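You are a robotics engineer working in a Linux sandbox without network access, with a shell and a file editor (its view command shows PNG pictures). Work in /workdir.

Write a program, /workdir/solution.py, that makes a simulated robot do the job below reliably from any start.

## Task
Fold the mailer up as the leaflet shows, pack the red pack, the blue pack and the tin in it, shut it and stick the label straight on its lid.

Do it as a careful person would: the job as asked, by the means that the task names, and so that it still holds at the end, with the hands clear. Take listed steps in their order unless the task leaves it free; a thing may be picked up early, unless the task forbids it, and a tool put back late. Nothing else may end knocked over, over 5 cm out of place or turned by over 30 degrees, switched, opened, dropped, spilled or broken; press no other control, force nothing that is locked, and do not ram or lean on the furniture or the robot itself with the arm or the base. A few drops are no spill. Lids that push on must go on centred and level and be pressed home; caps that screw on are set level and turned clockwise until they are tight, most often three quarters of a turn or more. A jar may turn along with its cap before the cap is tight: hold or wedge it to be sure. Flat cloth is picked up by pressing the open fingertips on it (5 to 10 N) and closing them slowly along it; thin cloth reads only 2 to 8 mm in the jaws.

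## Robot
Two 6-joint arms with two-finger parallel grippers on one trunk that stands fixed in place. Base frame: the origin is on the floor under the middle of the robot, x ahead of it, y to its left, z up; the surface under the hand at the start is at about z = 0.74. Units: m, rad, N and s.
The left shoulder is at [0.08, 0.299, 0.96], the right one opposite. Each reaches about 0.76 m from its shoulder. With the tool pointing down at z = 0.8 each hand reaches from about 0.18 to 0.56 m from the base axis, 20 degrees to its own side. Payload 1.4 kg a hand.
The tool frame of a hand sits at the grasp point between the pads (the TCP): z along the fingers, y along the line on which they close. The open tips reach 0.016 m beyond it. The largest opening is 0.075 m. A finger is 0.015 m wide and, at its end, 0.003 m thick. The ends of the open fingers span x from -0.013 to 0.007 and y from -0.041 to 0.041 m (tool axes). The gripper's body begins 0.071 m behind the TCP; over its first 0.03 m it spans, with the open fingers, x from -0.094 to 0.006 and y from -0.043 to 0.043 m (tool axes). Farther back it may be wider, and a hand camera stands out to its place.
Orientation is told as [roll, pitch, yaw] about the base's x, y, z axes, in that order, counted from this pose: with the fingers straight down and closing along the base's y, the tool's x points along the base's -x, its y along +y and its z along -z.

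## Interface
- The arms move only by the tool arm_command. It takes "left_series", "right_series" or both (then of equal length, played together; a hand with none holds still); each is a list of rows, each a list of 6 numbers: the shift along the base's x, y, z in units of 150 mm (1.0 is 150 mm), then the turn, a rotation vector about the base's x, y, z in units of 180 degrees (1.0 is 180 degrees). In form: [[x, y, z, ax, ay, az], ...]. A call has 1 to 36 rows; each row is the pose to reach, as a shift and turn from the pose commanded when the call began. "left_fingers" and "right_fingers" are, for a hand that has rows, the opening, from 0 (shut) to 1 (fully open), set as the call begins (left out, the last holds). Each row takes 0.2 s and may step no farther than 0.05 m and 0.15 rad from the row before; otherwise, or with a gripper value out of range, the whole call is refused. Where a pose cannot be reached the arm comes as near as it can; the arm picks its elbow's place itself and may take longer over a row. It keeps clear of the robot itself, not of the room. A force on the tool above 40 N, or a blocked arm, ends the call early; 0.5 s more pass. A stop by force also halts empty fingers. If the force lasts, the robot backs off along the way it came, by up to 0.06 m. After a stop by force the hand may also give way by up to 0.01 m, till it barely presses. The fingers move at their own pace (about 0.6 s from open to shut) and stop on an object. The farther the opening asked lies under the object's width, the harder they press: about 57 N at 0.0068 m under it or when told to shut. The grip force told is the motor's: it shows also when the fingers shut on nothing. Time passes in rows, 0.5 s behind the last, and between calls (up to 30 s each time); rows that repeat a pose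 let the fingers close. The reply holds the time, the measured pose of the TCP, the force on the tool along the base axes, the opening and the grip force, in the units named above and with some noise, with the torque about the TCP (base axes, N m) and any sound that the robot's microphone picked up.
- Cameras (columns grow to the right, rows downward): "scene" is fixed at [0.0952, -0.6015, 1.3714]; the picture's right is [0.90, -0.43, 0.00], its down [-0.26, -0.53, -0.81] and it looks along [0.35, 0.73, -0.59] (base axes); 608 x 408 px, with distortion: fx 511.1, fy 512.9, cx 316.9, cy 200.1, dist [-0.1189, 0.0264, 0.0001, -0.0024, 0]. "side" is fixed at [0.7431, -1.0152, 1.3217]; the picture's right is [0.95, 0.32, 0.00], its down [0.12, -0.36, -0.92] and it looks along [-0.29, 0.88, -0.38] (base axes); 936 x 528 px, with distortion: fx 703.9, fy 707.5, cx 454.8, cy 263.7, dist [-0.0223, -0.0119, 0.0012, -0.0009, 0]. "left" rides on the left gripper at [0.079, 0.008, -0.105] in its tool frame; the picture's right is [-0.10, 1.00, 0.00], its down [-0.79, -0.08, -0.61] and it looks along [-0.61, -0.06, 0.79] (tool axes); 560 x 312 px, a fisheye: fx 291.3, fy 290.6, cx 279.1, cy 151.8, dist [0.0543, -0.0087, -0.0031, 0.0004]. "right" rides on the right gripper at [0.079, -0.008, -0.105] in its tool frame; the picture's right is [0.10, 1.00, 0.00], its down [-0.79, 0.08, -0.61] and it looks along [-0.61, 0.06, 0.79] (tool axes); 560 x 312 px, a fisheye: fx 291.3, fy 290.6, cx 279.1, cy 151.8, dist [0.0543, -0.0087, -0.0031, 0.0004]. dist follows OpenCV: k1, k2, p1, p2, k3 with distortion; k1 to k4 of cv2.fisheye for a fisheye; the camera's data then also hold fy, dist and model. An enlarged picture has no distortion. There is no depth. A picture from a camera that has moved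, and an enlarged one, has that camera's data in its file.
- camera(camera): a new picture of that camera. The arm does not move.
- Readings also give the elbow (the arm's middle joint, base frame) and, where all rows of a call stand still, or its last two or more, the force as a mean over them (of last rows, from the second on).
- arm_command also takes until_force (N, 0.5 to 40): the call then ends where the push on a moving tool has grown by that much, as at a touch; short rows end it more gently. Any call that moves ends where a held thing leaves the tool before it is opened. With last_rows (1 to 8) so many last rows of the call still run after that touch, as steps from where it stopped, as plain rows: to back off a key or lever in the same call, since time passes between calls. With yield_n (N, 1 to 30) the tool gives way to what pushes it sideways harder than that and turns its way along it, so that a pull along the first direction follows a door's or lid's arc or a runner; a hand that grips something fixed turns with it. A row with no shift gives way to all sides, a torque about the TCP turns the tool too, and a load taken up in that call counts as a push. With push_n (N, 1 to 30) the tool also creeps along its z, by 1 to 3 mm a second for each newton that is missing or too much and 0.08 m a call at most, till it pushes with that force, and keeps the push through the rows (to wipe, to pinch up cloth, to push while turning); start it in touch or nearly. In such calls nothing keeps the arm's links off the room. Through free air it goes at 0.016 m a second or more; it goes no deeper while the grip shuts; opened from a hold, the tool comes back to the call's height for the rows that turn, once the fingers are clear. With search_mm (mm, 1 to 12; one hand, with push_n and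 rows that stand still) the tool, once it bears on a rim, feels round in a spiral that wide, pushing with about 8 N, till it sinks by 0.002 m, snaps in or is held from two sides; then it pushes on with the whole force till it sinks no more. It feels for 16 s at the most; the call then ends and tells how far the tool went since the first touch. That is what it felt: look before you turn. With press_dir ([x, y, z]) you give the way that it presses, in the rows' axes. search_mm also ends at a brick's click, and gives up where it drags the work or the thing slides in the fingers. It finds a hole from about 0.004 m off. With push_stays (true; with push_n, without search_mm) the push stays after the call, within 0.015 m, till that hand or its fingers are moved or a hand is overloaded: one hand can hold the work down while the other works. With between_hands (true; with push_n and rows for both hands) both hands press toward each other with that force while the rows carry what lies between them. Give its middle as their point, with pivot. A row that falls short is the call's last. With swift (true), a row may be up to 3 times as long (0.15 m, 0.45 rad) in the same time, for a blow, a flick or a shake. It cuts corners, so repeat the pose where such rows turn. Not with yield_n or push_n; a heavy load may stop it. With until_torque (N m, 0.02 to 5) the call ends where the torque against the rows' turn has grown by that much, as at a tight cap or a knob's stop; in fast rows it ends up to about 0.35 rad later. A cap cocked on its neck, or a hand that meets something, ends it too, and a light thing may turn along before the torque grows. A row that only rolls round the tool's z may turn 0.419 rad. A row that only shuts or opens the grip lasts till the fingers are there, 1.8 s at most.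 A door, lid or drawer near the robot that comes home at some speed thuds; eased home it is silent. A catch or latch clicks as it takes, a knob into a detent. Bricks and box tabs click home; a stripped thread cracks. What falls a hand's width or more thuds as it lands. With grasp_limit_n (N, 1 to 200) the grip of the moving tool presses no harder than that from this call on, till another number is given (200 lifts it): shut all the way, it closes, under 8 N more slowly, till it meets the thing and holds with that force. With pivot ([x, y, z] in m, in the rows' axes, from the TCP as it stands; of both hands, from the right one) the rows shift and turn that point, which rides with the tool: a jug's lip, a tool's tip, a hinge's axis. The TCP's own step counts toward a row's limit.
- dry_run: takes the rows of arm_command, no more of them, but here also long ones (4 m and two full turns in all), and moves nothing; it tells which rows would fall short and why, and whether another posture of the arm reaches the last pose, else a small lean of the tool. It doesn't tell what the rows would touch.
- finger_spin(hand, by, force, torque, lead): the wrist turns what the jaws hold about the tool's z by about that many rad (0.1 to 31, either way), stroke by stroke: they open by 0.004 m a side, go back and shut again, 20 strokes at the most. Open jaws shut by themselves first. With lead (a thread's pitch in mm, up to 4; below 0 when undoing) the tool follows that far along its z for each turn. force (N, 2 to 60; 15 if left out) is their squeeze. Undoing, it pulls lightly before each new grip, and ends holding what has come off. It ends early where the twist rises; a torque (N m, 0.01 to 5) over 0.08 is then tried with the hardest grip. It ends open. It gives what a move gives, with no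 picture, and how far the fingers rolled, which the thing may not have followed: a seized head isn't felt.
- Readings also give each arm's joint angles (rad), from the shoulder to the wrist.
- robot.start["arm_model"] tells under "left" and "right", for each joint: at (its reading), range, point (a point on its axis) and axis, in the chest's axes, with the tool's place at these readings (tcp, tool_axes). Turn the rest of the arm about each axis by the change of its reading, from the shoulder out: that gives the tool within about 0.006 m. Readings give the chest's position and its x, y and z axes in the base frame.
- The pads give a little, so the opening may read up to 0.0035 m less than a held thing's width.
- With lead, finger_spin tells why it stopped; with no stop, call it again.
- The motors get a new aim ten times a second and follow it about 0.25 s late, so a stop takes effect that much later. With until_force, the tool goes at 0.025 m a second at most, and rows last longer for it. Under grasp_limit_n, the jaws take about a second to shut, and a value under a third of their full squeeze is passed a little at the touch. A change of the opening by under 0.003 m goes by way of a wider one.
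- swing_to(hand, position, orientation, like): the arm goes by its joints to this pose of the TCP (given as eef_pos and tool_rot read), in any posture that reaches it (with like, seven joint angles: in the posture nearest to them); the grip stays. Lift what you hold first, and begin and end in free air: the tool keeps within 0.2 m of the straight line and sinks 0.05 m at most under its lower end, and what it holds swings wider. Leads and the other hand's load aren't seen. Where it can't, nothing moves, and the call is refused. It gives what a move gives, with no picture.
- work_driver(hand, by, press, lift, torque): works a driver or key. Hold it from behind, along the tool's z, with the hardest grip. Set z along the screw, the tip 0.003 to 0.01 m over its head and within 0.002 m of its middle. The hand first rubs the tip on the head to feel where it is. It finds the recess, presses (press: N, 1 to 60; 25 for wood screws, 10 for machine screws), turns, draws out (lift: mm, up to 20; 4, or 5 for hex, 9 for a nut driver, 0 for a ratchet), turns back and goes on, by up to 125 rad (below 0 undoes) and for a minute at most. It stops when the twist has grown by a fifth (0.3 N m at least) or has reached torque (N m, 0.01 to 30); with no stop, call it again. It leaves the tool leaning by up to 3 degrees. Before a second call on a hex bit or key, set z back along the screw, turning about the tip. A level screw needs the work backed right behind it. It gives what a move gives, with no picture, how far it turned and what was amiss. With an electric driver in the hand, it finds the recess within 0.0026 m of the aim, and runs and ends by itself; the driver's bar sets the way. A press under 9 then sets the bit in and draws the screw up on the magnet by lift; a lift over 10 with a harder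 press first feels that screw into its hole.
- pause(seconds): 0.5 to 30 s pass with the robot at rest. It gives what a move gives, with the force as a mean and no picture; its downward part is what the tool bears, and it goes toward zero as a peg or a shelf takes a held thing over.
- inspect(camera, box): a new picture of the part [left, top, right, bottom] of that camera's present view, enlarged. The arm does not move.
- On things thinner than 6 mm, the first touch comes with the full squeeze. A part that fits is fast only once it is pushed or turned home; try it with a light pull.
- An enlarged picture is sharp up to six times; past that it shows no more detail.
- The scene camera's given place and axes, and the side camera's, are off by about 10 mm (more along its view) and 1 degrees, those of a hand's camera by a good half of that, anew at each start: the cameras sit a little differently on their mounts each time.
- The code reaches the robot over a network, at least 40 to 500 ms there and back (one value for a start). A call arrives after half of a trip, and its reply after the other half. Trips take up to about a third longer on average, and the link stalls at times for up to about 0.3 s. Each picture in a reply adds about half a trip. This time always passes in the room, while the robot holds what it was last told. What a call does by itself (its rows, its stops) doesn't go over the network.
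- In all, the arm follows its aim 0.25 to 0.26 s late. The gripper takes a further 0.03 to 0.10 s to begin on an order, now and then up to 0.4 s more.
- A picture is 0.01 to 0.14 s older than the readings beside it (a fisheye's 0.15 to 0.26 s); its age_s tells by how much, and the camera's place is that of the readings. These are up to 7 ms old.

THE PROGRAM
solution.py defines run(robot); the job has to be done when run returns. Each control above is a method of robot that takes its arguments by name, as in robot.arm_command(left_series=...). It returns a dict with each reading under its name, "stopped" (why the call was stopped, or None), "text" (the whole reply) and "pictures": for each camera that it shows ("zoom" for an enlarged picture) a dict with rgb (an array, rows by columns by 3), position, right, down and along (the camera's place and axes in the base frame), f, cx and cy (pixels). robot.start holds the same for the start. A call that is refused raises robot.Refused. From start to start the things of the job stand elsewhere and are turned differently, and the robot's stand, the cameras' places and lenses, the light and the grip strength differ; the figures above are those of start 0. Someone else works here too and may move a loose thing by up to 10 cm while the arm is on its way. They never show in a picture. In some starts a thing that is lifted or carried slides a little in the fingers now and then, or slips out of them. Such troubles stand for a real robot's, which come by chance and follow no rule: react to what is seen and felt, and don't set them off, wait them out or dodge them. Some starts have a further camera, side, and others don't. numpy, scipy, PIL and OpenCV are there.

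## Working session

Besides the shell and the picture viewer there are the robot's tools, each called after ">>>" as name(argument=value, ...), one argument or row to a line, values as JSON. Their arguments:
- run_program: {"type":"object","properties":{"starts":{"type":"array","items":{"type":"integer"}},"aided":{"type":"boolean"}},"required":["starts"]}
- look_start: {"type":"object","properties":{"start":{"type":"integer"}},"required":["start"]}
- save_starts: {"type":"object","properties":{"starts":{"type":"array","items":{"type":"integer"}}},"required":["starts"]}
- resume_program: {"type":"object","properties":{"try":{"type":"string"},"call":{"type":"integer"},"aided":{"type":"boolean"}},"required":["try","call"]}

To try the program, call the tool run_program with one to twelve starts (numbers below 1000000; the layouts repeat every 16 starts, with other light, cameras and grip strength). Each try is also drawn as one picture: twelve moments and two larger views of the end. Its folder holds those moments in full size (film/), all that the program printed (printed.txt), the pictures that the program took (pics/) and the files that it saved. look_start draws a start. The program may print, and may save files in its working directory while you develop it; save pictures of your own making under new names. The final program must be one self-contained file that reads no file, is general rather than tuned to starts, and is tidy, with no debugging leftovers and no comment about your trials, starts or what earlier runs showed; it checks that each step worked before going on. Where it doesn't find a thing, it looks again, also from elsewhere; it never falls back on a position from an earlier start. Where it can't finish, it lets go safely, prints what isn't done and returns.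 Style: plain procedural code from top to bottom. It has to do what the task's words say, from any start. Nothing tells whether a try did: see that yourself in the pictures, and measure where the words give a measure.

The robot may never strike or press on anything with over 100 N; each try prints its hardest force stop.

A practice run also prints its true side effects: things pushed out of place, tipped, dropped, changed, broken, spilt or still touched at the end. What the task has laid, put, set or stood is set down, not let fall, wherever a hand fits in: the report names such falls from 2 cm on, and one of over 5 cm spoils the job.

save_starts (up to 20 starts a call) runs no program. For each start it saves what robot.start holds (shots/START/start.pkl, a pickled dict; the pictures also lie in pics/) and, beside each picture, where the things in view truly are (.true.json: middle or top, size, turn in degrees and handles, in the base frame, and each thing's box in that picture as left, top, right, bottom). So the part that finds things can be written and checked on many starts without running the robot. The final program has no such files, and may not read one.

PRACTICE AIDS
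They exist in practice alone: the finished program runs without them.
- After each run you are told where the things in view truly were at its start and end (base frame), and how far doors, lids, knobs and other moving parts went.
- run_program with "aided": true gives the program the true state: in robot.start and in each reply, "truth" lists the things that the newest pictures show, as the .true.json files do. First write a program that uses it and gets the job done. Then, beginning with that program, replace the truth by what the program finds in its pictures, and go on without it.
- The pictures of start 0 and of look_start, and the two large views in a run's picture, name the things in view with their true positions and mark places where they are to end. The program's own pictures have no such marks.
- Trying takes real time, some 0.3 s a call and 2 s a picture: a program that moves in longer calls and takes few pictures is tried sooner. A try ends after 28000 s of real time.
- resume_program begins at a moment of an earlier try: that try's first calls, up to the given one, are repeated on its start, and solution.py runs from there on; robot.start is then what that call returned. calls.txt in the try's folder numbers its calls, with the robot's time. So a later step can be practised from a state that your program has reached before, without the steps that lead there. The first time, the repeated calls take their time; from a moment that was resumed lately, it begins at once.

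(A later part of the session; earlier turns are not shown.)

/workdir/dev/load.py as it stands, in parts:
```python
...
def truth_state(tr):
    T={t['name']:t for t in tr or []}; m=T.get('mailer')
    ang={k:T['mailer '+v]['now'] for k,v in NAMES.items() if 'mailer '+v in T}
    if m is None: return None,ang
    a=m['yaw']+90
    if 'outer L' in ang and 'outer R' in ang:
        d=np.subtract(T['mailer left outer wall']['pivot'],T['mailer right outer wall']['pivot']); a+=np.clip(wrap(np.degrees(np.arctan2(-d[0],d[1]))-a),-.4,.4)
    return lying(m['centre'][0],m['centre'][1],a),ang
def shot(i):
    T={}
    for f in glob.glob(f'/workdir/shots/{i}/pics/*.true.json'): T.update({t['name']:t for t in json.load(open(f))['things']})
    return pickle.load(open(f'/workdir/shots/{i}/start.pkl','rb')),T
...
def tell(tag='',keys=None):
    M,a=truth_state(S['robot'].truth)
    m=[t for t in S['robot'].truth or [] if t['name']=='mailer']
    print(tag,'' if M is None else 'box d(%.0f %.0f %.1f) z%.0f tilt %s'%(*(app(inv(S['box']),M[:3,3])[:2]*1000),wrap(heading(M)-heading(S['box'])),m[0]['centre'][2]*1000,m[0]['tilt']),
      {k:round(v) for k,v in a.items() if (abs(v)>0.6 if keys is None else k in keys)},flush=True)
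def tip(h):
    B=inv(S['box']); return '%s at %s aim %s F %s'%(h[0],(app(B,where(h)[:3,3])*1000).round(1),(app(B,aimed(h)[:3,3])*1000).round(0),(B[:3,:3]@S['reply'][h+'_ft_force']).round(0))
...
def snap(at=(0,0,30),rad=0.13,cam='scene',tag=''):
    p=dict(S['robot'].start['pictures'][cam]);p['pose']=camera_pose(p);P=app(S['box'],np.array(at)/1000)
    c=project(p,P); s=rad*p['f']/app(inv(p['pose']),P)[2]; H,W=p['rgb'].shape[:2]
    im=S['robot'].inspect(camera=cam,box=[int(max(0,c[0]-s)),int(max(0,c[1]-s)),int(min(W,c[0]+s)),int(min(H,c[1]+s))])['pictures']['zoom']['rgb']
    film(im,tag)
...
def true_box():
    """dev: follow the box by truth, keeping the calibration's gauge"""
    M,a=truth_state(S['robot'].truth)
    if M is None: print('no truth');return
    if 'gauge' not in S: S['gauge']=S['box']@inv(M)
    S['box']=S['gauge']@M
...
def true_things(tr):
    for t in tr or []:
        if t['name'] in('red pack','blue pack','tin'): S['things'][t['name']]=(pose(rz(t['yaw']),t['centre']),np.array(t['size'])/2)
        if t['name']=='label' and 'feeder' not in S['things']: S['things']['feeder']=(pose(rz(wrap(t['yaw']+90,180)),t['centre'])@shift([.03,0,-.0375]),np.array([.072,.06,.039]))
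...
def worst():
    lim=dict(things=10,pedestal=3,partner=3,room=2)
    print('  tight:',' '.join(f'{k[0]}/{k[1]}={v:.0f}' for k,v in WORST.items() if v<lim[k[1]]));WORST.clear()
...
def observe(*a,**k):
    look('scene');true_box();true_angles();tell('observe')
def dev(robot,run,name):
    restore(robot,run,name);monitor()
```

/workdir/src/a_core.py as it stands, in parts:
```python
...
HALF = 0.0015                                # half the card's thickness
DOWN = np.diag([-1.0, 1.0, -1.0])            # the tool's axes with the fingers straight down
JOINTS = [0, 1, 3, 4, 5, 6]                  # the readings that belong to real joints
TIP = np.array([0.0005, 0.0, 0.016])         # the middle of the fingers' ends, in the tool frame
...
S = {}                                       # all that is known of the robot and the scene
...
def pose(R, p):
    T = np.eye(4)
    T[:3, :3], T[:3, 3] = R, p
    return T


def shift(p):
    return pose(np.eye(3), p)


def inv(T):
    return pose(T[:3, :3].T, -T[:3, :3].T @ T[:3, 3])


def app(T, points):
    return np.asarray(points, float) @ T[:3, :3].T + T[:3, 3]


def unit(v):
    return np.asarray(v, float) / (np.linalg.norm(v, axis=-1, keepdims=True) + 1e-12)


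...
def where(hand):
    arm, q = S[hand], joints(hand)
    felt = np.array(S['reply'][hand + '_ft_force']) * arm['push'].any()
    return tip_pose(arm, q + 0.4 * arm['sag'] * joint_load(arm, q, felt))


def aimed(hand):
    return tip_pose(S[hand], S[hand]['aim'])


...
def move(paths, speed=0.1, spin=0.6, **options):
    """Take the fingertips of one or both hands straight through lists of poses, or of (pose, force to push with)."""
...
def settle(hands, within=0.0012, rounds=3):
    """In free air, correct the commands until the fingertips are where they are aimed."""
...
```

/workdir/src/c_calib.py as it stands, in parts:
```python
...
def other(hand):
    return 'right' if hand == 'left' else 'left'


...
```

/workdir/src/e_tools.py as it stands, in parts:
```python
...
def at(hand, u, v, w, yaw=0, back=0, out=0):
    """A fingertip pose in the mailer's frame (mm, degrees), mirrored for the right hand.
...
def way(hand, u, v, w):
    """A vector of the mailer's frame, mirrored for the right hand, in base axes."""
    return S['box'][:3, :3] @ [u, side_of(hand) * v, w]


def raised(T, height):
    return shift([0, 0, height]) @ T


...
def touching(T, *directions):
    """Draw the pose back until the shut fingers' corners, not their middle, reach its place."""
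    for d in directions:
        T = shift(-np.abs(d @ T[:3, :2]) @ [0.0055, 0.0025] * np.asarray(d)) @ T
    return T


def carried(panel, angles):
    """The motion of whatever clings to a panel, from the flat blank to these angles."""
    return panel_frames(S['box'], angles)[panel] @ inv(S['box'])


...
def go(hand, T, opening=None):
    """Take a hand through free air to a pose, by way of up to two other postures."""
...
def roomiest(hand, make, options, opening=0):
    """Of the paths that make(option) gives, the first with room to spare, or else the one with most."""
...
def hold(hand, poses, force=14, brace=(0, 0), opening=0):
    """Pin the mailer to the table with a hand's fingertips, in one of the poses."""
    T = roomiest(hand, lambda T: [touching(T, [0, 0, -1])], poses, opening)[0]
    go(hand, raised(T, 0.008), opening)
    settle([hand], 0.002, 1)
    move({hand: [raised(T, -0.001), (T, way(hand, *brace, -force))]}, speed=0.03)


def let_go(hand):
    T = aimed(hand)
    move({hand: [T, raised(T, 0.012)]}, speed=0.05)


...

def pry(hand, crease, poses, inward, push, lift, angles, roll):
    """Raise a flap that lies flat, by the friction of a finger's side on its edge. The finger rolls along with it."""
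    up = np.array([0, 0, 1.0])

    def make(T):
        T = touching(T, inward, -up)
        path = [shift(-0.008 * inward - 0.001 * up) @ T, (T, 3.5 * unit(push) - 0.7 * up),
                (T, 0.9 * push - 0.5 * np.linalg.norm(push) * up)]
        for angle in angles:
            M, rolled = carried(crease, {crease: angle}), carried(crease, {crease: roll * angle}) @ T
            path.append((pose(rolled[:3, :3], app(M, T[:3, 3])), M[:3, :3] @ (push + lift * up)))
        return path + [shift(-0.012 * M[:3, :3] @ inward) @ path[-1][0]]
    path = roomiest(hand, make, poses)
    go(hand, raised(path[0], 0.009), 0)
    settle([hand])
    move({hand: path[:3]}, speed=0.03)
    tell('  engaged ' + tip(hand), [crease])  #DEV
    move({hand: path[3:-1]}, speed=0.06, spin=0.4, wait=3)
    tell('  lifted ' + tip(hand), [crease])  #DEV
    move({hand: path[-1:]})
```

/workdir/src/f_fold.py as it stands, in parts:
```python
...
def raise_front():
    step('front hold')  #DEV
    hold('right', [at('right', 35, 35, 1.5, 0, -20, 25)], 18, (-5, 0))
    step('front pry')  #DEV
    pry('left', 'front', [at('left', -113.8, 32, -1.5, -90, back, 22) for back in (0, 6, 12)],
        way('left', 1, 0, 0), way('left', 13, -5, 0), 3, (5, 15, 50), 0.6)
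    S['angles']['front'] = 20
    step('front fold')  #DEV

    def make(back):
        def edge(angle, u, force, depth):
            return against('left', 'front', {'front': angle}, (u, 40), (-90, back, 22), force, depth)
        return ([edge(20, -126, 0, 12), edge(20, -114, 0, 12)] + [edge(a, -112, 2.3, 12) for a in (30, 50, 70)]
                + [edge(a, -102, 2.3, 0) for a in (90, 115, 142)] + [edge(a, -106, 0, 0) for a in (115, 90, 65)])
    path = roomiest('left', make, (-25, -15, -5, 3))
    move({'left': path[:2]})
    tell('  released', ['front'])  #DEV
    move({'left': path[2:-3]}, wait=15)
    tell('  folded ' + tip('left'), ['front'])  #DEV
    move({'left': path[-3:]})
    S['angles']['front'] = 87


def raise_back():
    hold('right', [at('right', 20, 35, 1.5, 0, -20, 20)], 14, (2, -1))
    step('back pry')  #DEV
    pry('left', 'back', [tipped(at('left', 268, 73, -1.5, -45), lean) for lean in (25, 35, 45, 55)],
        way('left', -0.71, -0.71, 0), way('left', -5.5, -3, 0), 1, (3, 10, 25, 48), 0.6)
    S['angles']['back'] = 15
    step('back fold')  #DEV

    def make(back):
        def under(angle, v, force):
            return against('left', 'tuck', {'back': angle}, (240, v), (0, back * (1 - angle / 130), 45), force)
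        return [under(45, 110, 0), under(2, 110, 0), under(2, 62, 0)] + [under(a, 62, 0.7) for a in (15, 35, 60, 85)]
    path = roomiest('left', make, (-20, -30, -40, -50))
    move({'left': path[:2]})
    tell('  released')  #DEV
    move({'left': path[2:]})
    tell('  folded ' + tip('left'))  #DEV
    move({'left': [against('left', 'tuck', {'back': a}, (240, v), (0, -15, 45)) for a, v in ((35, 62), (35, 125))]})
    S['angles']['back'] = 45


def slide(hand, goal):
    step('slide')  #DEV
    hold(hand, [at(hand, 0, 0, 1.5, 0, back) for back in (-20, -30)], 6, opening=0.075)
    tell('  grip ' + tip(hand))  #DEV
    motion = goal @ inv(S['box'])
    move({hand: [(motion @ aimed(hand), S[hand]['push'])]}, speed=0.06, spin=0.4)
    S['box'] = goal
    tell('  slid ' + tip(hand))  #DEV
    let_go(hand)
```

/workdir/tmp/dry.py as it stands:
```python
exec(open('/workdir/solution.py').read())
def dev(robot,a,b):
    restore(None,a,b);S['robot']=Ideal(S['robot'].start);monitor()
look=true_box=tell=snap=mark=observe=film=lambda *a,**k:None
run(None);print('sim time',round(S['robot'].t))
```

```bash
cd /workdir; python3 - <<'E'
s=open('src/e_tools.py').read()
s=s[:s.index("def pry(")]
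s+='''def lag(hand):
    """How far the fingertips are from where they are aimed."""
    return where(hand)[:3, 3] - aimed(hand)[:3, 3]


def pry(hand, crease, poses, inward, push, lift, angle, roll):
    """Raise a flap that lies flat, by the friction of a finger's side on its edge. The finger rolls along with it.

    Tells whether the finger clung to the edge until the crease gave."""
    def make(T):
        path = []
        for a in angle * np.array([0, 0.05, 0.15, 0.4, 0.7, 1]):
            M, rolled = carried(crease, {crease: a}), carried(crease, {crease: roll * a}) @ T
            path.append((pose(rolled[:3, :3], app(M, T[:3, 3])), M[:3, :3] @ (push + lift * min(1, a / 6) * UP)))
        return path
    path = roomiest(hand, make, [touching(T, inward, -UP) for T in poses])
    on_top = shift(0.012 * inward + 2 * HALF * UP) @ path[0][0]
    go(hand, raised(on_top, 0.007), 0)
    move({hand: [raised(on_top, -0.002)]}, speed=0.02)
    error = np.clip(where(hand)[2, 3] - on_top[2, 3], -0.002, 0.003)
    path = [(raised(T, error), force) for T, force in path]
    T = path[0][0]
    outside = shift(-0.007 * inward + 0.0005 * UP) @ T
    move({hand: [raised(on_top, 0.006), raised(outside, 0.008), outside]}, speed=0.04)
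    move({hand: [(raised(T, 0.0005), 2.5 * inward), (T, 3 * inward - 4 * UP), (T, push - 4 * UP), path[0]]}, speed=0.02)
    tell('  engaged %.1f ' % (error * 1000) + tip(hand), [crease])  #DEV
    for part, speed in ((path[1:3], 0.015), (path[3:5], 0.04), (path[5:], 0.04)):
        clung = lag(hand) @ unit(S[hand]['push']) < 0.014
        if not clung:
            break
        move({hand: part}, speed=speed, spin=0.3)
        tell('  lifted ' + tip(hand), [crease])  #DEV
    move({hand: [shift(-0.014 * unit(S[hand]['push'])) @ aimed(hand)]})
    return clung
'''
s=s.replace("[0, 0, -1])","-UP)")
open('src/e_tools.py','w').write(s)
s=open('src/a_core.py').read()
s=s.replace("JOINTS = ","UP = np.array([0.0, 0.0, 1.0])\nJOINTS = ",1)
open('src/a_core.py','w').write(s)
s=open('src/f_fold.py').read()
s=s.replace("[at('right', 35, 35, 1.5, 0, -20, 25)], 18, (-5, 0))","[at('right', 30, 30, 1.5, 0, back, 40) for back in (-5, -15)], 22, (-2, 0))")
s=s.replace("[at('left', -113.8, 32, -1.5, -90, back, 22) for back in (0, 6, 12)]","[at('left', -113.8, 32, -1.5, -90, 0, out) for out in (15, 25, 35)]")
s=s.replace("way('left', 13, -5, 0), 3, (5, 15, 50), 0.6)","way('left', 11, -4, 0), 3, 48, 0.7)")
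s=s.replace("way('left', -5.5, -3, 0), 1, (3, 10, 25, 48), 0.6)","way('left', -5, -3, 0), 0.7, 48, 0.7)")
s=s.replace("""    move({hand: [(motion @ aimed(hand), S[hand]['push'])]}, speed=0.06, spin=0.4)
    S['box'] = goal
    tell('  slid ' + tip(hand))  #DEV
""","""    grip, T = inv(where(hand)) @ S['box'], motion @ aimed(hand)
    drag = S[hand]['push'] + 3 * unit(T[:3, 3] - aimed(hand)[:3, 3])
    move({hand: [(aimed(hand), drag), (T, drag)]}, speed=0.06, spin=0.4)
    for _ in range(3):
        tell('  slid ' + tip(hand))  #DEV
        if np.linalg.norm(lag(hand)) > 0.008:
            move({hand: [(T, S[hand]['push'] - lag(hand) * [200, 200, 0])]})
    S['box'] = where(hand) @ grip
    move({hand: [(where(hand), -3 * UP)]})
""").replace("6, opening=0.075)","4, opening=0.075)")
open('src/f_fold.py','w').write(s)
E
cp runs/026_start12/solution.py solution.py; sed -i 's/lying(.40,.06,8)/lying(.41,.075,8)/' solution.py; python3 tmp/dry.py
```

```text
  tight: 
sim time 78
```

>>> resume_program(
  try="007_start12",
  call=52,
  aided=true,
)

```text
start 12: the program ran to its end; ended at 160 s after 29 calls; force stops 1, the hardest at 40 N; side effects: mailer is still touched; picture: runs/031_start12/film.png
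truly, at the start (base frame, m): mailer middle [0.352, 0.043, 0.741], turned -74.0 degrees; red pack middle [0.355, 0.411, 0.751], turned -101.0 degrees; mailer inside top [0.356, 0.044, 0.743], turned -74.0 degrees; blue pack middle [0.44, 0.308, 0.751], turned 23.0 degrees; tin middle [0.558, 0.309, 0.75], turned 139.0 degrees; label middle [0.511, -0.24, 0.815], turned -55.0 degrees; mailer right front ear middle [0.304, -0.093, 0.741], turned to -0.0 degrees (shut 90.0, open 0.0); mailer front wall middle [0.27, 0.02, 0.741], turned to 0.0 degrees (shut 90.0, open 0.0); mailer right outer wall middle [0.387, -0.077, 0.741], turned to -0.0 degrees (shut 90.0, open 0.0); mailer right wall top middle [0.396, -0.108, 0.741], turned to 0.0 degrees (shut 90.0, open 0.0); mailer right inner wall middle [0.404, -0.139, 0.741], turned to 0.0 degrees (shut 90.0, open 0.0); mailer left inner wall middle [0.3, 0.225, 0.741], turned to 0.0 degrees (shut 90.0, open 0.0); mailer left wall top middle [0.309, 0.194, 0.741], turned to 0.0 degrees (shut 90.0, open 0.0); mailer left front ear middle [0.239, 0.133, 0.741], turned to -0.0 degrees (shut 90.0, open 0.0); mailer left outer wall middle [0.318, 0.163, 0.741], turned to -0.0 degrees (shut 90.0, open 0.0); mailer right back ear middle [0.465, -0.046, 0.741], turned to 0.0 degrees (shut 90.0, open 0.0)
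truly, at the end (base frame, m): mailer middle [0.378, 0.06, 0.741], turned -78.0 degrees; red pack middle [0.355, 0.411, 0.751], turned -101.0 degrees; mailer inside top [0.382, 0.06, 0.743], turned -78.0 degrees; blue pack middle [0.44, 0.308, 0.751], turned 23.0 degrees; tin middle [0.558, 0.309, 0.75], turned 139.0 degrees; label middle [0.511, -0.24, 0.815], turned -55.0 degrees; mailer front wall middle [0.295, 0.042, 0.742], turned to 0.2 degrees (shut 90.0, open 0.0); mailer back wall middle [0.462, 0.077, 0.742], turned to 0.1 degrees (shut 90.0, open 0.0); mailer right outer wall middle [0.405, -0.063, 0.742], turned to 0.3 degrees (shut 90.0, open 0.0); mailer left front ear middle [0.272, 0.157, 0.742], turned to 0.0 degrees (shut 90.0, open 0.0); mailer right back ear middle [0.485, -0.038, 0.742], turned to 0.3 degrees (shut 90.0, open 0.0); mailer right wall top middle [0.411, -0.094, 0.742], turned to 0.0 degrees (shut 90.0, open 0.0); mailer right front ear middle [0.321, -0.073, 0.742], turned to 0.4 degrees (shut 90.0, open 0.0); mailer lid middle [0.544, 0.095, 0.742], turned to -0.2 degrees (shut 90.0, open 0.0); mailer left outer wall middle [0.352, 0.182, 0.742], turned to 0.2 degrees (shut 90.0, open 0.0); mailer right inner wall middle [0.418, -0.125, 0.742], turned to -0.0 degrees (shut 90.0, open 0.0)
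truly, parts that move: mailer right front ear turns from 90 (shut) to 0 (open) degrees: -0 at the start, -0 to 0.4 on the way, 0.4 at the end; mailer front wall turns from 90 (shut) to 0 (open) degrees: 0 at the start, 0 to 0.2 on the way, 0.2 at the end; mailer right outer wall turns from 90 (shut) to 0 (open) degrees: -0 at the start, -0 to 0.3 on the way, 0.3 at the end; mailer right wall top turns from 90 (shut) to 0 (open) degrees: 0 at the start, 0 to 0 on the way, 0 at the end; mailer right inner wall turns from 90 (shut) to 0 (open) degrees: 0 at the start, 0 to 0 on the way, -0 at the end; mailer left inner wall turns from 90 (shut) to 0 (open) degrees: 0 at the start, 0 to 0 on the way, 0 at the end; mailer left wall top turns from 90 (shut) to 0 (open) degrees: 0 at the start, 0 to 0 on the way, 0 at the end; mailer left front ear turns from 90 (shut) to 0 (open) degrees: -0 at the start, -0 to -0 on the way, 0 at the end
observe box d(-2 3 0.6) z741 tilt 0 {}
  engaged 0.4 l at [268.1  72.4   1.2] aim [270.  75.   1.] F [1. 6. 2.] box d(-2 3 0.6) z741 tilt 0 {'back': 0}
  lifted l at [259.3  63.   22.7] aim [268.  75.  28.] F [ 4. -0. -1.] box d(-2 3 0.6) z741 tilt 0 {'back': 0}
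  lifted l at [198.1  50.5  94.6] aim [234.  75. 119.] F [ 1. -1.  0.] box d(-2 3 0.6) z741 tilt 0 {'back': 0}
  released box d(-2 3 0.6) z741 tilt 0 {}
  folded l at [ 74.9  60.4 181.6] aim [ 80.  62. 182.] F [ 2. -0.  1.] box d(-1 3 -0.3) z741 tilt 0 {}
MARK back call 66 t=130.1 real=33
observe box d(-2 3 0.6) z741 tilt 0 {}
  grip r at [-0.1  0.7  4.2] aim [-0. -0.  3.] F [-1. -0.  5.] box d(-2 3 0.7) z741 tilt 0 {}
  slid r at [61.9 16.5  3.9] aim [61. 20.  3.] F [-4. -3.  3.] box d(25 13 -1.4) z741 tilt 0 {}
  slid r at [61.9 16.5  3.9] aim [61. 20.  3.] F [-4. -3.  3.] box d(25 13 -1.4) z741 tilt 0 {}
  slid r at [61.9 16.5  3.9] aim [61. 20.  3.] F [-4. -3.  3.] box d(25 13 -1.4) z741 tilt 0 {}
observe box d(-2 3 0.6) z741 tilt 0 {}
MARK slid call 74 t=142.2 real=44
   [call 80] {'stopped': 'stopped in row 8 (right hand): the force on the tool passed its limit at 40 N (the readings are from after the stop); the commanded pose is now the measured one', 'stops so far': '1, the hardest at 40 N', 'stopped in row 8 (right hand)': 'the force on the tool passed its limit at 40 N (the readings are from after the stop); the commanded pose is now the measured one'}
TROUBLE the arm stopped (stopped in row 8 (right hand): the force on the tool passed its limit at 40 N (the readings are from after the stop); the commanded pose is now the measured one)
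  tight:
```

```bash
cd /workdir; ./last 12
```

```text
/workdir/runs/031_start12/
observe box d(-2 3 0.6) z741 tilt 0 {}
  engaged 0.4 l at [268.1  72.4   1.2] aim [270.  75.   1.] F [1. 6. 2.] box d(-2 3 0.6) z741 tilt 0 {'back': 0}
  lifted l at [259.3  63.   22.7] aim [268.  75.  28.] F [ 4. -0. -1.] box d(-2 3 0.6) z741 tilt 0 {'back': 0}
  lifted l at [198.1  50.5  94.6] aim [234.  75. 119.] F [ 1. -1.  0.] box d(-2 3 0.6) z741 tilt 0 {'back': 0}
  released box d(-2 3 0.6) z741 tilt 0 {}
  folded l at [ 74.9  60.4 181.6] aim [ 80.  62. 182.] F [ 2. -0.  1.] box d(-1 3 -0.3) z741 tilt 0 {}
MARK back call 66 t=130.1 real=33
observe box d(-2 3 0.6) z741 tilt 0 {}
  grip r at [-0.1  0.7  4.2] aim [-0. -0.  3.] F [-1. -0.  5.] box d(-2 3 0.7) z741 tilt 0 {}
  slid r at [61.9 16.5  3.9] aim [61. 20.  3.] F [-4. -3.  3.] box d(25 13 -1.4) z741 tilt 0 {}
  slid r at [61.9 16.5  3.9] aim [61. 20.  3.] F [-4. -3.  3.] box d(25 13 -1.4) z741 tilt 0 {}
  slid r at [61.9 16.5  3.9] aim [61. 20.  3.] F [-4. -3.  3.] box d(25 13 -1.4) z741 tilt 0 {}
```

```bash
cd /workdir; tail -9 runs/031*/calls.txt
```

```text
73 142.2 s arm_command
74 142.7 s camera
75 145.4 s arm_command
76 148.1 s arm_command
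77 152.5 s arm_command
78 154.0 s arm_command
79 156.4 s arm_command
80 158.9 s arm_command
81 159.3 s inspect
```

View /workdir/runs/031_start12/film/11_160s.png

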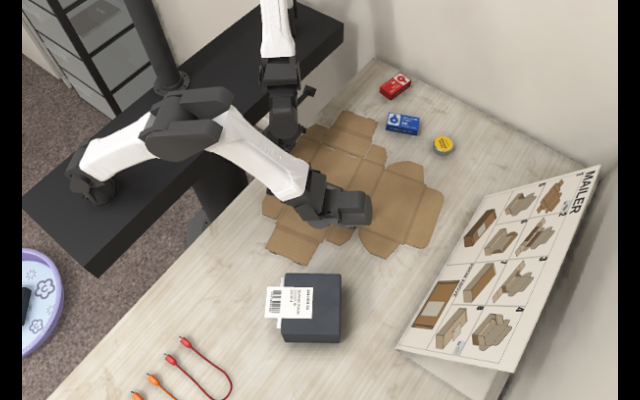

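```bash
cd /workdir; python3 - <<'E'
s=open('src/e_tools.py').read()
s=s.replace("""    move({hand: [raised(T, -0.001), (T, way(hand, *brace, -force))]}, speed=0.03)
""","""    move({hand: [raised(T, -0.001), (T, way(hand, *brace, -0.75 * force))]}, speed=0.03)
    tell('  hold ' + tip(hand), [])  #DEV
    missing = np.clip(force - S['reply'][hand + '_ft_force'][2], -0.3 * force, 0.5 * force)
    move({hand: [(T, S[hand]['push'] - 0.8 * missing * UP)]})
    tell('  hold ' + tip(hand), [])  #DEV
""")
s=s.replace("+ tip(hand), [crease])  #DEV\n    for","+ tip(hand) + tip(other(hand)), [crease])  #DEV\n    for")
open('src/e_tools.py','w').write(s)
s=open('src/f_fold.py').read()
s=s.replace("[at('right', 20, 35, 1.5, 0, -20, 20)], 14, (2, -1))","[at('right', 42, 60, 1.5, 0, -20, 15)], 18, (1, -1))")
s=s.replace("way('left', -5, -3, 0), 0.7","way('left', -7, -5.5, 0), 0.7")
s=s.replace("4, opening=0.075)","10, opening=0.075)").replace("+ 3 * unit(T","+ 5 * unit(T")
s=s.replace("22, (-2, 0))","20, (-2, 0))").replace("way('left', 11, -4, 0)","way('left', 10, -3.5, 0)")
s=s.replace("""        tell('  slid ' + tip(hand))  #DEV
        if np.linalg.norm(lag(hand)) > 0.008:
            move({hand: [(T, S[hand]['push'] - lag(hand) * [200, 200, 0])]})
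""","""        tell('  slid ' + tip(hand))  #DEV
        if np.linalg.norm(lag(hand)) < 0.008:
            break
        move({hand: [(T, S[hand]['push'] - lag(hand) * [200, 200, 0])]})
""")
open('src/f_fold.py','w').write(s)
E
cat >> dev/load.py <<'E'
def quiet(): print(' '*1500)
E
sed -i 's/^    worst()/    worst();quiet()/' solution.py; cat > last <<'E'
#!/bin/bash
d=$(ls -d /workdir/runs/*/ | tail -1); echo $d $(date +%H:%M); cut -c1-${2:-220} $d/printed.txt | grep -v '^ *$' | head -${1:-70}
E
```

```text
(no output)
```

>>> resume_program(
  try="007_start12",
  call=52,
  aided=true,
)

```text
start 12: the program ran to its end; ended at 183 s after 41 calls; force stops 0; side effects: mailer is still touched; picture: runs/032_start12/film.png
truly, at the start (base frame, m): mailer middle [0.352, 0.043, 0.741], turned -74.0 degrees; red pack middle [0.355, 0.411, 0.751], turned -101.0 degrees; mailer inside top [0.356, 0.044, 0.743], turned -74.0 degrees; blue pack middle [0.44, 0.308, 0.751], turned 23.0 degrees; tin middle [0.558, 0.309, 0.75], turned 139.0 degrees; label middle [0.511, -0.24, 0.815], turned -55.0 degrees; mailer right front ear middle [0.304, -0.093, 0.741], turned to -0.0 degrees (shut 90.0, open 0.0); mailer front wall middle [0.27, 0.02, 0.741], turned to 0.0 degrees (shut 90.0, open 0.0); mailer right outer wall middle [0.387, -0.077, 0.741], turned to -0.0 degrees (shut 90.0, open 0.0); mailer right wall top middle [0.396, -0.108, 0.741], turned to 0.0 degrees (shut 90.0, open 0.0); mailer right inner wall middle [0.404, -0.139, 0.741], turned to 0.0 degrees (shut 90.0, open 0.0); mailer left inner wall middle [0.3, 0.225, 0.741], turned to 0.0 degrees (shut 90.0, open 0.0); mailer left wall top middle [0.309, 0.194, 0.741], turned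 to 0.0 degrees (shut 90.0, open 0.0); mailer left front ear middle [0.239, 0.133, 0.741], turned to -0.0 degrees (shut 90.0, open 0.0); mailer left outer wall middle [0.318, 0.163, 0.741], turned to -0.0 degrees (shut 90.0, open 0.0); mailer right back ear middle [0.465, -0.046, 0.741], turned to 0.0 degrees (shut 90.0, open 0.0)
truly, at the end (base frame, m): mailer middle [0.392, 0.067, 0.741], turned -82.0 degrees; red pack middle [0.355, 0.411, 0.751], turned -101.0 degrees; mailer inside top [0.396, 0.068, 0.743], turned -82.0 degrees; blue pack middle [0.445, 0.31, 0.751], turned 24.0 degrees; tin middle [0.558, 0.309, 0.75], turned 139.0 degrees; label middle [0.511, -0.24, 0.815], turned -55.0 degrees; mailer front wall middle [0.307, 0.055, 0.742], turned to 0.0 degrees (shut 90.0, open 0.0); mailer back wall middle [0.477, 0.08, 0.742], turned to 0.1 degrees (shut 90.0, open 0.0); mailer right outer wall middle [0.41, -0.056, 0.742], turned to 0.2 degrees (shut 90.0, open 0.0); mailer left front ear middle [0.291, 0.171, 0.742], turned to 0.0 degrees (shut 90.0, open 0.0); mailer right back ear middle [0.492, -0.037, 0.742], turned to 0.1 degrees (shut 90.0, open 0.0); mailer right wall top middle [0.415, -0.088, 0.742], turned to -0.0 degrees (shut 90.0, open 0.0); mailer left outer wall middle [0.373, 0.191, 0.742], turned to 0.9 degrees (shut 90.0, open 0.0); mailer right front ear middle [0.326, -0.061, 0.742], turned to 0.0 degrees (shut 90.0, open 0.0); mailer lid middle [0.559, 0.092, 0.742], turned to -0.1 degrees (shut 90.0, open 0.0); mailer right inner wall middle [0.42, -0.12, 0.742], turned to -0.0 degrees (shut 90.0, open 0.0)
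truly, parts that move: mailer right front ear turns from 90 (shut) to 0 (open) degrees: -0 at the start, -0 to -0 on the way, 0 at the end; mailer front wall turns from 90 (shut) to 0 (open) degrees: 0 at the start, 0 to 11.9 on the way, 0 at the end; mailer right outer wall turns from 90 (shut) to 0 (open) degrees: -0 at the start, -0 to 0.7 on the way, 0.2 at the end; mailer right wall top turns from 90 (shut) to 0 (open) degrees: 0 at the start, 0 to 0 on the way, -0 at the end; mailer right inner wall turns from 90 (shut) to 0 (open) degrees: 0 at the start, 0 to 0 on the way, -0 at the end; mailer left inner wall turns from 90 (shut) to 0 (open) degrees: 0 at the start, 0 to 0 on the way, 0 at the end; mailer left wall top turns from 90 (shut) to 0 (open) degrees: 0 at the start, 0 to 0.3 on the way, 0.3 at the end; mailer left front ear turns from 90 (shut) to 0 (open) degrees: -0 at the start, -0 to -0 on the way, 0 at the end
{}
  slid r at [60.3 16.7  3.6] aim [60. 20.  3.] F [-6. -3.  9.] box d(35 17 -2.5) z741 tilt 0 {}
observe box d(-2 4 0.6) z742 tilt 0 {}
MARK slid call 78 t=147.8 real=50
  hold r at [ 29.2 -27.4   2.9] aim [ 30. -30.   3.] F [ 1. -0. 15.] box d(-2 4 0.8) z741 tilt 0 {}
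  hold r at [ 28.4 -26.6   2.6] aim [ 30. -30.   3.] F [ 1. -2. 21.] box d(-2 4 0.8) z741 tilt 0 {}
  engaged 0.7 l at [-111.1   34.2    4.1] aim [-116.   32.    1.] F [-9.  3. -1.]r at [ 30.3 -28.2   2.3] aim [ 30. -30.   3.] F [ 1. -2. 19.] box d(1 3 -0.3) z741 tilt 0 {'front': 2}
  lifted l at [-107.4   36.    14.1] aim [-116.   32.    8.] F [-9.  4. -2.] box d(3 4 -1.3) z741 tilt 0 {'front': 12}
  lifted l at [-47.   14.9  37. ] aim [-106.   32.   34.] F [-2.  1.  1.] box d(4 3 -1.8) z741 tilt 0 {'front': 0}
  released box d(4 3 -1.8) z741 tilt 0 {'front': 0}
  folded l at [-18.5  45.4  29.4] aim [-23.  40.  31.] F [-1. -0.  1.] box d(4 3 -1.8) z741 tilt 0 {'front': 0}
MARK front call 93 t=182.1 real=77
  tight:
```

```bash
cd /workdir; ./last
```

```text
/workdir/runs/032_start12/ 00:25
observe box d(-2 3 0.6) z741 tilt 0 {}
  hold r at [ 41.3 -58.6   4.2] aim [ 42. -60.   4.] F [ 0. -1. 14.] box d(-2 3 0.6) z741 tilt 0 {}
  hold r at [ 41.1 -58.4   3.9] aim [ 42. -60.   4.] F [-1. -1. 19.] box d(-2 3 0.6) z741 tilt 0 {}
  engaged 0.6 l at [269.5  66.    1.5] aim [270.  75.   1.] F [ 6.  6. -0.]r at [ 40.1 -58.5   3.7] aim [ 42. -60.   4.] F [-2. -2. 21.] box d(-2 3 -0.4) z741 tilt 0 {'back': 0}
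  lifted l at [269.9  63.   26.2] aim [268.  75.  28.] F [9. 4. 0.] box d(-1 3 -1.4) z741 tilt 0 {'back': 4}
  lifted l at [178.8  32.6  87.4] aim [234.  75. 119.] F [ 2. -1. -1.] box d(-1 3 -1.4) z741 tilt 0 {'back': 0}
  released box d(-1 3 -1.4) z741 tilt 0 {}
  folded l at [ 79.   60.8 182.9] aim [ 80.  62. 182.] F [ 2.  0. -0.] box d(1 4 -1.4) z741 tilt 0 {}
MARK back call 68 t=132.8 real=38
observe box d(-2 3 0.6) z741 tilt 0 {}
  hold r at [2.6 2.  4.8] aim [-0. -0.  3.] F [2. 1. 9.] box d(-2 3 0.2) z741 tilt 0 {}
  hold r at [1.8 1.9 4.3] aim [-0. -0.  3.] F [1. 1. 9.] box d(-2 3 0.2) z741 tilt 0 {}
  grip r at [1.8 1.9 4.3] aim [-0. -0.  3.] F [1. 1. 9.] box d(-2 3 0.2) z741 tilt 0 {}
  slid r at [60.3 16.7  3.6] aim [60. 20.  3.] F [-6. -3.  9.] box d(35 17 -2.5) z741 tilt 0 {}
observe box d(-2 4 0.6) z742 tilt 0 {}
MARK slid call 78 t=147.8 real=50
  hold r at [ 29.2 -27.4   2.9] aim [ 30. -30.   3.] F [ 1. -0. 15.] box d(-2 4 0.8) z741 tilt 0 {}
  hold r at [ 28.4 -26.6   2.6] aim [ 30. -30.   3.] F [ 1. -2. 21.] box d(-2 4 0.8) z741 tilt 0 {}
  engaged 0.7 l at [-111.1   34.2    4.1] aim [-116.   32.    1.] F [-9.  3. -1.]r at [ 30.3 -28.2   2.3] aim [ 30. -30.   3.] F [ 1. -2. 19.] box d(1 3 -0.3) z741 tilt 0 {'front': 2}
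  lifted l at [-107.4   36.    14.1] aim [-116.   32.    8.] F [-9.  4. -2.] box d(3 4 -1.3) z741 tilt 0 {'front': 12}
  lifted l at [-47.   14.9  37. ] aim [-106.   32.   34.] F [-2.  1.  1.] box d(4 3 -1.8) z741 tilt 0 {'front': 0}
  released box d(4 3 -1.8) z741 tilt 0 {'front': 0}
  folded l at [-18.5  45.4  29.4] aim [-23.  40.  31.] F [-1. -0.  1.] box d(4 3 -1.8) z741 tilt 0 {'front': 0}
MARK front call 93 t=182.1 real=77
  tight: 
```

```bash
cd /workdir; cat > solution.py <<'E'
exec(open('/workdir/dev/load.py').read())
def run(robot):
    dev(robot,'007_start12','cal');true_things(shot(12)[1].values());S['angles']={};observe()
    def drag(h,tag,T,N,op=0):
        hold(h,[T],N,opening=op);T=aimed(h);F=S[h]['push'];B=inv(S['box']);o=[]
        for d in (0,10,20,30,40,50,20,0,-20,-30,-40,-50):
            move({h:[(shift(way('left',0,d/1000*(.4+N/25),0))@T,F)]},speed=.03)
            f=B[:3,:3]@S['reply'][h+'_ft_force'];M=truth_state(S['robot'].truth)[0]
            o.append('%.0f/%.0f:%.1f/%.0f'%(app(B,where(h)[:3,3])[1]*1000-app(B,T[:3,3])[1]*1000,app(B,M[:3,3])[1]*1000,f[1],f[2]))
        print(tag,N,*o);move({h:[(where(h),-2*UP)]});let_go(h)
    global tell
    tell=lambda *a:None
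    try:
        drag('left','free flat',at('left',0,0,1.5),8)
        drag('left','free flat',at('left',0,0,1.5),18)
        drag('left','free tilt open',at('left',0,0,1.5,0,-20),18,.075)
        go('left',at('left',0,120,100))
        hold('right',[at('right',0,75,1.5,0,0,25)],28)
        drag('left','held flat',at('left',0,90,1.5),4)
        drag('left','held flat',at('left',0,90,1.5),10)
        drag('left','held tilt',at('left',0,90,1.5,0,-20),10)
        drag('left','held side',at('left',0,90,1.5,0,0,30),10)
    except Trouble as e: print('TROUBLE',e);snap()
    worst()
E
```

```text
(no output)
```

>>> resume_program(
  try="007_start12",
  call=52,
  aided=true,
)

```text
start 12: the program ran to its end; ended at 276 s after 123 calls; force stops 1, the hardest at 43 N; side effects: mailer is still touched; mailer left side is still touched; picture: runs/033_start12/film.png
truly, at the start (base frame, m): mailer middle [0.352, 0.043, 0.741], turned -74.0 degrees; red pack middle [0.355, 0.411, 0.751], turned -101.0 degrees; mailer inside top [0.356, 0.044, 0.743], turned -74.0 degrees; blue pack middle [0.44, 0.308, 0.751], turned 23.0 degrees; tin middle [0.558, 0.309, 0.75], turned 139.0 degrees; label middle [0.511, -0.24, 0.815], turned -55.0 degrees; mailer right front ear middle [0.304, -0.093, 0.741], turned to -0.0 degrees (shut 90.0, open 0.0); mailer front wall middle [0.27, 0.02, 0.741], turned to 0.0 degrees (shut 90.0, open 0.0); mailer right outer wall middle [0.387, -0.077, 0.741], turned to -0.0 degrees (shut 90.0, open 0.0); mailer right wall top middle [0.396, -0.108, 0.741], turned to 0.0 degrees (shut 90.0, open 0.0); mailer right inner wall middle [0.404, -0.139, 0.741], turned to 0.0 degrees (shut 90.0, open 0.0); mailer left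 inner wall middle [0.3, 0.225, 0.741], turned to 0.0 degrees (shut 90.0, open 0.0); mailer left wall top middle [0.309, 0.194, 0.741], turned to 0.0 degrees (shut 90.0, open 0.0); mailer left front ear middle [0.239, 0.133, 0.741], turned to -0.0 degrees (shut 90.0, open 0.0); mailer left outer wall middle [0.318, 0.163, 0.741], turned to -0.0 degrees (shut 90.0, open 0.0); mailer right back ear middle [0.465, -0.046, 0.741], turned to 0.0 degrees (shut 90.0, open 0.0)
truly, at the end (base frame, m): mailer middle [0.352, 0.061, 0.741], turned -75.0 degrees; red pack middle [0.355, 0.411, 0.751], turned -101.0 degrees; mailer inside top [0.356, 0.062, 0.743], turned -75.0 degrees; blue pack middle [0.44, 0.308, 0.751], turned 23.0 degrees; tin middle [0.558, 0.309, 0.75], turned 139.0 degrees; label middle [0.511, -0.24, 0.815], turned -55.0 degrees; mailer left outer wall middle [0.319, 0.182, 0.742], turned to 0.0 degrees (shut 90.0, open 0.0); mailer right outer wall middle [0.384, -0.059, 0.742], turned to 0.2 degrees (shut 90.0, open 0.0); mailer left wall top middle [0.311, 0.213, 0.742], turned to 0.0 degrees (shut 90.0, open 0.0); mailer right wall top middle [0.392, -0.091, 0.742], turned to -0.0 degrees (shut 90.0, open 0.0); mailer left front ear middle [0.24, 0.153, 0.742], turned to 0.0 degrees (shut 90.0, open 0.0); mailer right front ear middle [0.301, -0.074, 0.742], turned to 0.2 degrees (shut 90.0, open 0.0); mailer left inner wall middle [0.303, 0.244, 0.742], turned to -0.0 degrees (shut 90.0, open 0.0); mailer right back ear middle [0.463, -0.03, 0.742], turned to 0.2 degrees (shut 90.0, open 0.0); mailer right inner wall middle [0.401, -0.121, 0.742], turned to -0.0 degrees (shut 90.0, open 0.0); mailer left back ear middle [0.403, 0.196, 0.742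], turned to 0.2 degrees (shut 90.0, open 0.0)
truly, parts that move: mailer right front ear turns from 90 (shut) to 0 (open) degrees: -0 at the start, -0 to 0.2 on the way, 0.2 at the end; mailer front wall turns from 90 (shut) to 0 (open) degrees: 0 at the start, 0 to 0.1 on the way, 0.1 at the end; mailer right outer wall turns from 90 (shut) to 0 (open) degrees: -0 at the start, -0 to 0.2 on the way, 0.2 at the end; mailer right wall top turns from 90 (shut) to 0 (open) degrees: 0 at the start, 0 to 0 on the way, -0 at the end; mailer right inner wall turns from 90 (shut) to 0 (open) degrees: 0 at the start, 0 to 0 on the way, -0 at the end; mailer left inner wall turns from 90 (shut) to 0 (open) degrees: 0 at the start, 0 to 0 on the way, -0 at the end; mailer left wall top turns from 90 (shut) to 0 (open) degrees: 0 at the start, 0 to 0 on the way, 0 at the end; mailer left front ear turns from 90 (shut) to 0 (open) degrees: -0 at the start, -0 to -0 on the way, 0 at the end
observe box d(-2 3 0.6) z741 tilt 0 {}
free flat 8 -1/3:-0.7/8 0/3:-2.9/6 1/3:-3.3/4 5/6:-4.4/6 12/11:-3.8/4 17/14:-3.7/5 16/15:1.8/7 15/15:4.4/9 12/12:5.1/10 7/8:5.6/8 1/4:3.8/8 -4/2:5.0/8
free flat 18 1/2:-0.8/19 1/2:-3.2/15 1/2:-4.8/15 2/2:-5.9/14 8/6:-6.3/14 16/15:-7.1/14 14/15:-0.1/18 14/15:1.6/21 13/15:5.0/22 13/15:4.8/21 13/15:6.4/21 13/15:7.2/21
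free tilt open 18 1/15:0.7/17 -0/15:-4.5/15 1/15:-5.0/15 3/15:-5.4/13 6/16:-6.4/12 15/22:-5.1/12 13/22:-0.7/17 12/22:5.2/20 11/22:8.5/24 11/22:10.1/24 10/22:9.6/25 9/22:9.2/26
held flat 4 -0/22:0.6/5 0/22:-3.1/3 2/22:-2.0/2 6/22:-2.7/1 11/22:-2.3/1 15/22:-2.1/2 14/22:2.4/5 14/22:3.7/5 7/22:3.7/5 2/22:4.2/4 -6/22:3.3/4 -11/22:3.0/4
held flat 10 0/22:-1.1/11 1/22:-1.7/9 1/22:-3.8/8 1/22:-5.7/7 7/22:-5.4/6 14/22:-4.5/5 12/22:0.5/11 11/22:2.6/11 12/22:6.1/12 11/22:5.7/13 11/22:7.2/13 11/22:8.8/13
held tilt 10 1/22:1.8/11 1/22:-1.6/8 1/22:-3.3/9 2/22:-4.3/5 5/22:-4.1/5 14/22:-3.6/4 13/22:1.0/12 12/22:3.6/13 12/22:5.9/16 12/22:6.1/16 12/22:6.6/16 12/22:7.9/15
   [call 174] {'stopped': 'stopped in row 3 (left hand): the force on the tool passed its limit at 43 N (the readings are from after the stop); the commanded pose is now the measured one', 'stops so far': '1, the hardest at 43 N', 'stopped in row 3 (left hand)': 'the force on the tool passed its limit at 43 N (the readings are from after the stop); the commanded pose is now the measured one'}
TROUBLE the arm stopped (stopped in row 3 (left hand): the force on the tool passed its limit at 43 N (the readings are from after the stop); the commanded pose is now the measured one)
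  tight: /pedestal=-3
```

```bash
cd /workdir; cat > solution.py <<'E'
exec(open('/workdir/dev/load.py').read())
def run(robot):
    dev(robot,'032','slid');h='left';cr='front'
    try:
        hold('right', [at('right', 35, 10, 1.5, 0, 0, 40)], 20, (-3, 0))
        for op,back,F in ((0,-6,5),(40,-8,5),(0,-6,8),(40,-8,8),(0,-6,11)):
            look('scene');true_box()
            def rd():
                p=(where(h)[:3,3]-T[:3,3])*1000;F=np.array(S['reply'][h+'_ft_force'])
                return '(%.0f w%.1f F%.0f,%.0f c%.0f)'%(p@inw,p[2],-F@inw,F[2],truth_state(S['robot'].truth)[1].get(cr,-9))
            inw=way(h,1,0,0);push=F*unit(way(h,1,-.2,0))
            T=touching(at(h,-113.8,22,-1.5,-90,back,25),inw,-UP)@shift([0,op/2000,0]);O=shift(-.007*inw)@T
            go(h,raised(O,.008),op/1000);settle([h]);move({h:[raised(O,.001)]},speed=.02);o=[]
            move({h:[(T,2.5*inw),(T,3*inw-5*UP),(T,push-5*UP)]},speed=.02);o.append(rd())
            for a in (0,3,6,9,12,16,20,25):
                M=carried(cr,{cr:a});move({h:[(M@T,M[:3,:3]@(push+min(a/5,3)*UP-UP))]},speed=.02);o.append(rd())
                if lag(h)@inw>.013: break
            print(op,F,*o)
            move({h:[shift(-.012*inw)@M@T]})
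    except Trouble as e: print('TROUBLE',e);snap()
    worst()
E
python3 tmp/dry.py | tail -2
```

```text
  tight: 
sim time 83
```

>>> resume_program(
  try="032_start12",
  call=78,
  aided=true,
)

```text
start 12: the program ran to its end; ended at 223 s after 54 calls; force stops 0; side effects: mailer is still touched; picture: runs/034_start12/film.png
truly, at the start (base frame, m): mailer middle [0.352, 0.043, 0.741], turned -74.0 degrees; red pack middle [0.355, 0.411, 0.751], turned -101.0 degrees; mailer inside top [0.356, 0.044, 0.743], turned -74.0 degrees; blue pack middle [0.44, 0.308, 0.751], turned 23.0 degrees; tin middle [0.558, 0.309, 0.75], turned 139.0 degrees; label middle [0.511, -0.24, 0.815], turned -55.0 degrees; mailer right front ear middle [0.304, -0.093, 0.741], turned to -0.0 degrees (shut 90.0, open 0.0); mailer front wall middle [0.27, 0.02, 0.741], turned to 0.0 degrees (shut 90.0, open 0.0); mailer right outer wall middle [0.387, -0.077, 0.741], turned to -0.0 degrees (shut 90.0, open 0.0); mailer right wall top middle [0.396, -0.108, 0.741], turned to 0.0 degrees (shut 90.0, open 0.0); mailer right inner wall middle [0.404, -0.139, 0.741], turned to 0.0 degrees (shut 90.0, open 0.0); mailer left inner wall middle [0.3, 0.225, 0.741], turned to 0.0 degrees (shut 90.0, open 0.0); mailer left wall top middle [0.309, 0.194, 0.741], turned to 0.0 degrees (shut 90.0, open 0.0); mailer left front ear middle [0.239, 0.133, 0.741], turned to -0.0 degrees (shut 90.0, open 0.0); mailer left outer wall middle [0.318, 0.163, 0.741], turned to -0.0 degrees (shut 90.0, open 0.0); mailer right back ear middle [0.465, -0.046, 0.741], turned to 0.0 degrees (shut 90.0, open 0.0)
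truly, at the end (base frame, m): mailer middle [0.391, 0.069, 0.741], turned -82.0 degrees; red pack middle [0.355, 0.411, 0.751], turned -101.0 degrees; mailer inside top [0.395, 0.069, 0.743], turned -82.0 degrees; blue pack middle [0.447, 0.311, 0.751], turned 24.0 degrees; tin middle [0.558, 0.309, 0.75], turned 139.0 degrees; label middle [0.511, -0.24, 0.815], turned -55.0 degrees; mailer front wall middle [0.307, 0.057, 0.742], turned to 0.1 degrees (shut 90.0, open 0.0); mailer back wall middle [0.476, 0.081, 0.742], turned to 0.1 degrees (shut 90.0, open 0.0); mailer left front ear middle [0.291, 0.173, 0.742], turned to 0.1 degrees (shut 90.0, open 0.0); mailer right outer wall middle [0.409, -0.055, 0.742], turned to 0.5 degrees (shut 90.0, open 0.0); mailer right back ear middle [0.491, -0.035, 0.742], turned to 0.1 degrees (shut 90.0, open 0.0); mailer lid middle [0.559, 0.093, 0.742], turned to -0.1 degrees (shut 90.0, open 0.0); mailer right wall top middle [0.413, -0.087, 0.742], turned to -0.0 degrees (shut 90.0, open 0.0); mailer left back ear middle [0.458, 0.197, 0.742], turned to 0.3 degrees (shut 90.0, open 0.0); mailer right front ear middle [0.324, -0.059, 0.742], turned to 0.0 degrees (shut 90.0, open 0.0); mailer left outer wall middle [0.373, 0.193, 0.742], turned to 0.8 degrees (shut 90.0, open 0.0)
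truly, parts that move: mailer right front ear turns from 90 (shut) to 0 (open) degrees: -0 at the start, -0 to -0 on the way, 0 at the end; mailer front wall turns from 90 (shut) to 0 (open) degrees: 0 at the start, 0 to 12.2 on the way, 0.1 at the end; mailer right outer wall turns from 90 (shut) to 0 (open) degrees: -0 at the start, -0 to 0.6 on the way, 0.5 at the end; mailer right wall top turns from 90 (shut) to 0 (open) degrees: 0 at the start, 0 to 0 on the way, -0 at the end; mailer right inner wall turns from 90 (shut) to 0 (open) degrees: 0 at the start, 0 to 0 on the way, -0 at the end; mailer left inner wall turns from 90 (shut) to 0 (open) degrees: 0 at the start, 0 to 0 on the way, 0 at the end; mailer left wall top turns from 90 (shut) to 0 (open) degrees: 0 at the start, 0 to 0 on the way, 0 at the end; mailer left front ear turns from 90 (shut) to 0 (open) degrees: -0 at the start, -0 to 0.1 on the way, 0.1 at the end
  hold r at [31.6 -7.3  3.2] aim [ 35. -10.   3.] F [ 4. -0. 17.] box d(-2 4 0.6) z741 tilt 0 {}
  hold r at [31.  -7.5  2.7] aim [ 35. -10.   3.] F [ 4. -1. 19.] box d(-2 4 0.6) z741 tilt 0 {}
0 5 (-1 w0.8 F7,8 c0) (1 w1.1 F5,2 c0) (1 w3.2 F5,0 c2) (1 w6.9 F6,-1 c6) (1 w9.1 F7,-1 c8) (28 w20.9 F0,-0 c-0)
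40 5 (3 w0.5 F5,6 c-0) (3 w1.2 F4,3 c-0) (17 w6.5 F1,-0 c-0)
0 8 (1 w0.9 F9,6 c-0) (1 w1.0 F8,1 c0) (1 w4.0 F8,0 c3) (1 w7.1 F7,-1 c6) (2 w9.8 F8,-1 c8) (3 w12.8 F8,-2 c12) (46 w25.3 F1,-0 c-0)
40 8 (3 w0.8 F7,2 c-0) (3 w1.6 F7,0 c-0) (40 w16.0 F1,-1 c-0)
0 11 (3 w0.8 F11,5 c-0) (3 w1.1 F11,0 c-0) (3 w4.4 F10,-1 c3) (4 w7.5 F10,-0 c6) (5 w10.7 F9,-2 c9) (7 w13.7 F9,-1 c12) (66 w33.6 F-0,-0 c0)
  tight:
```

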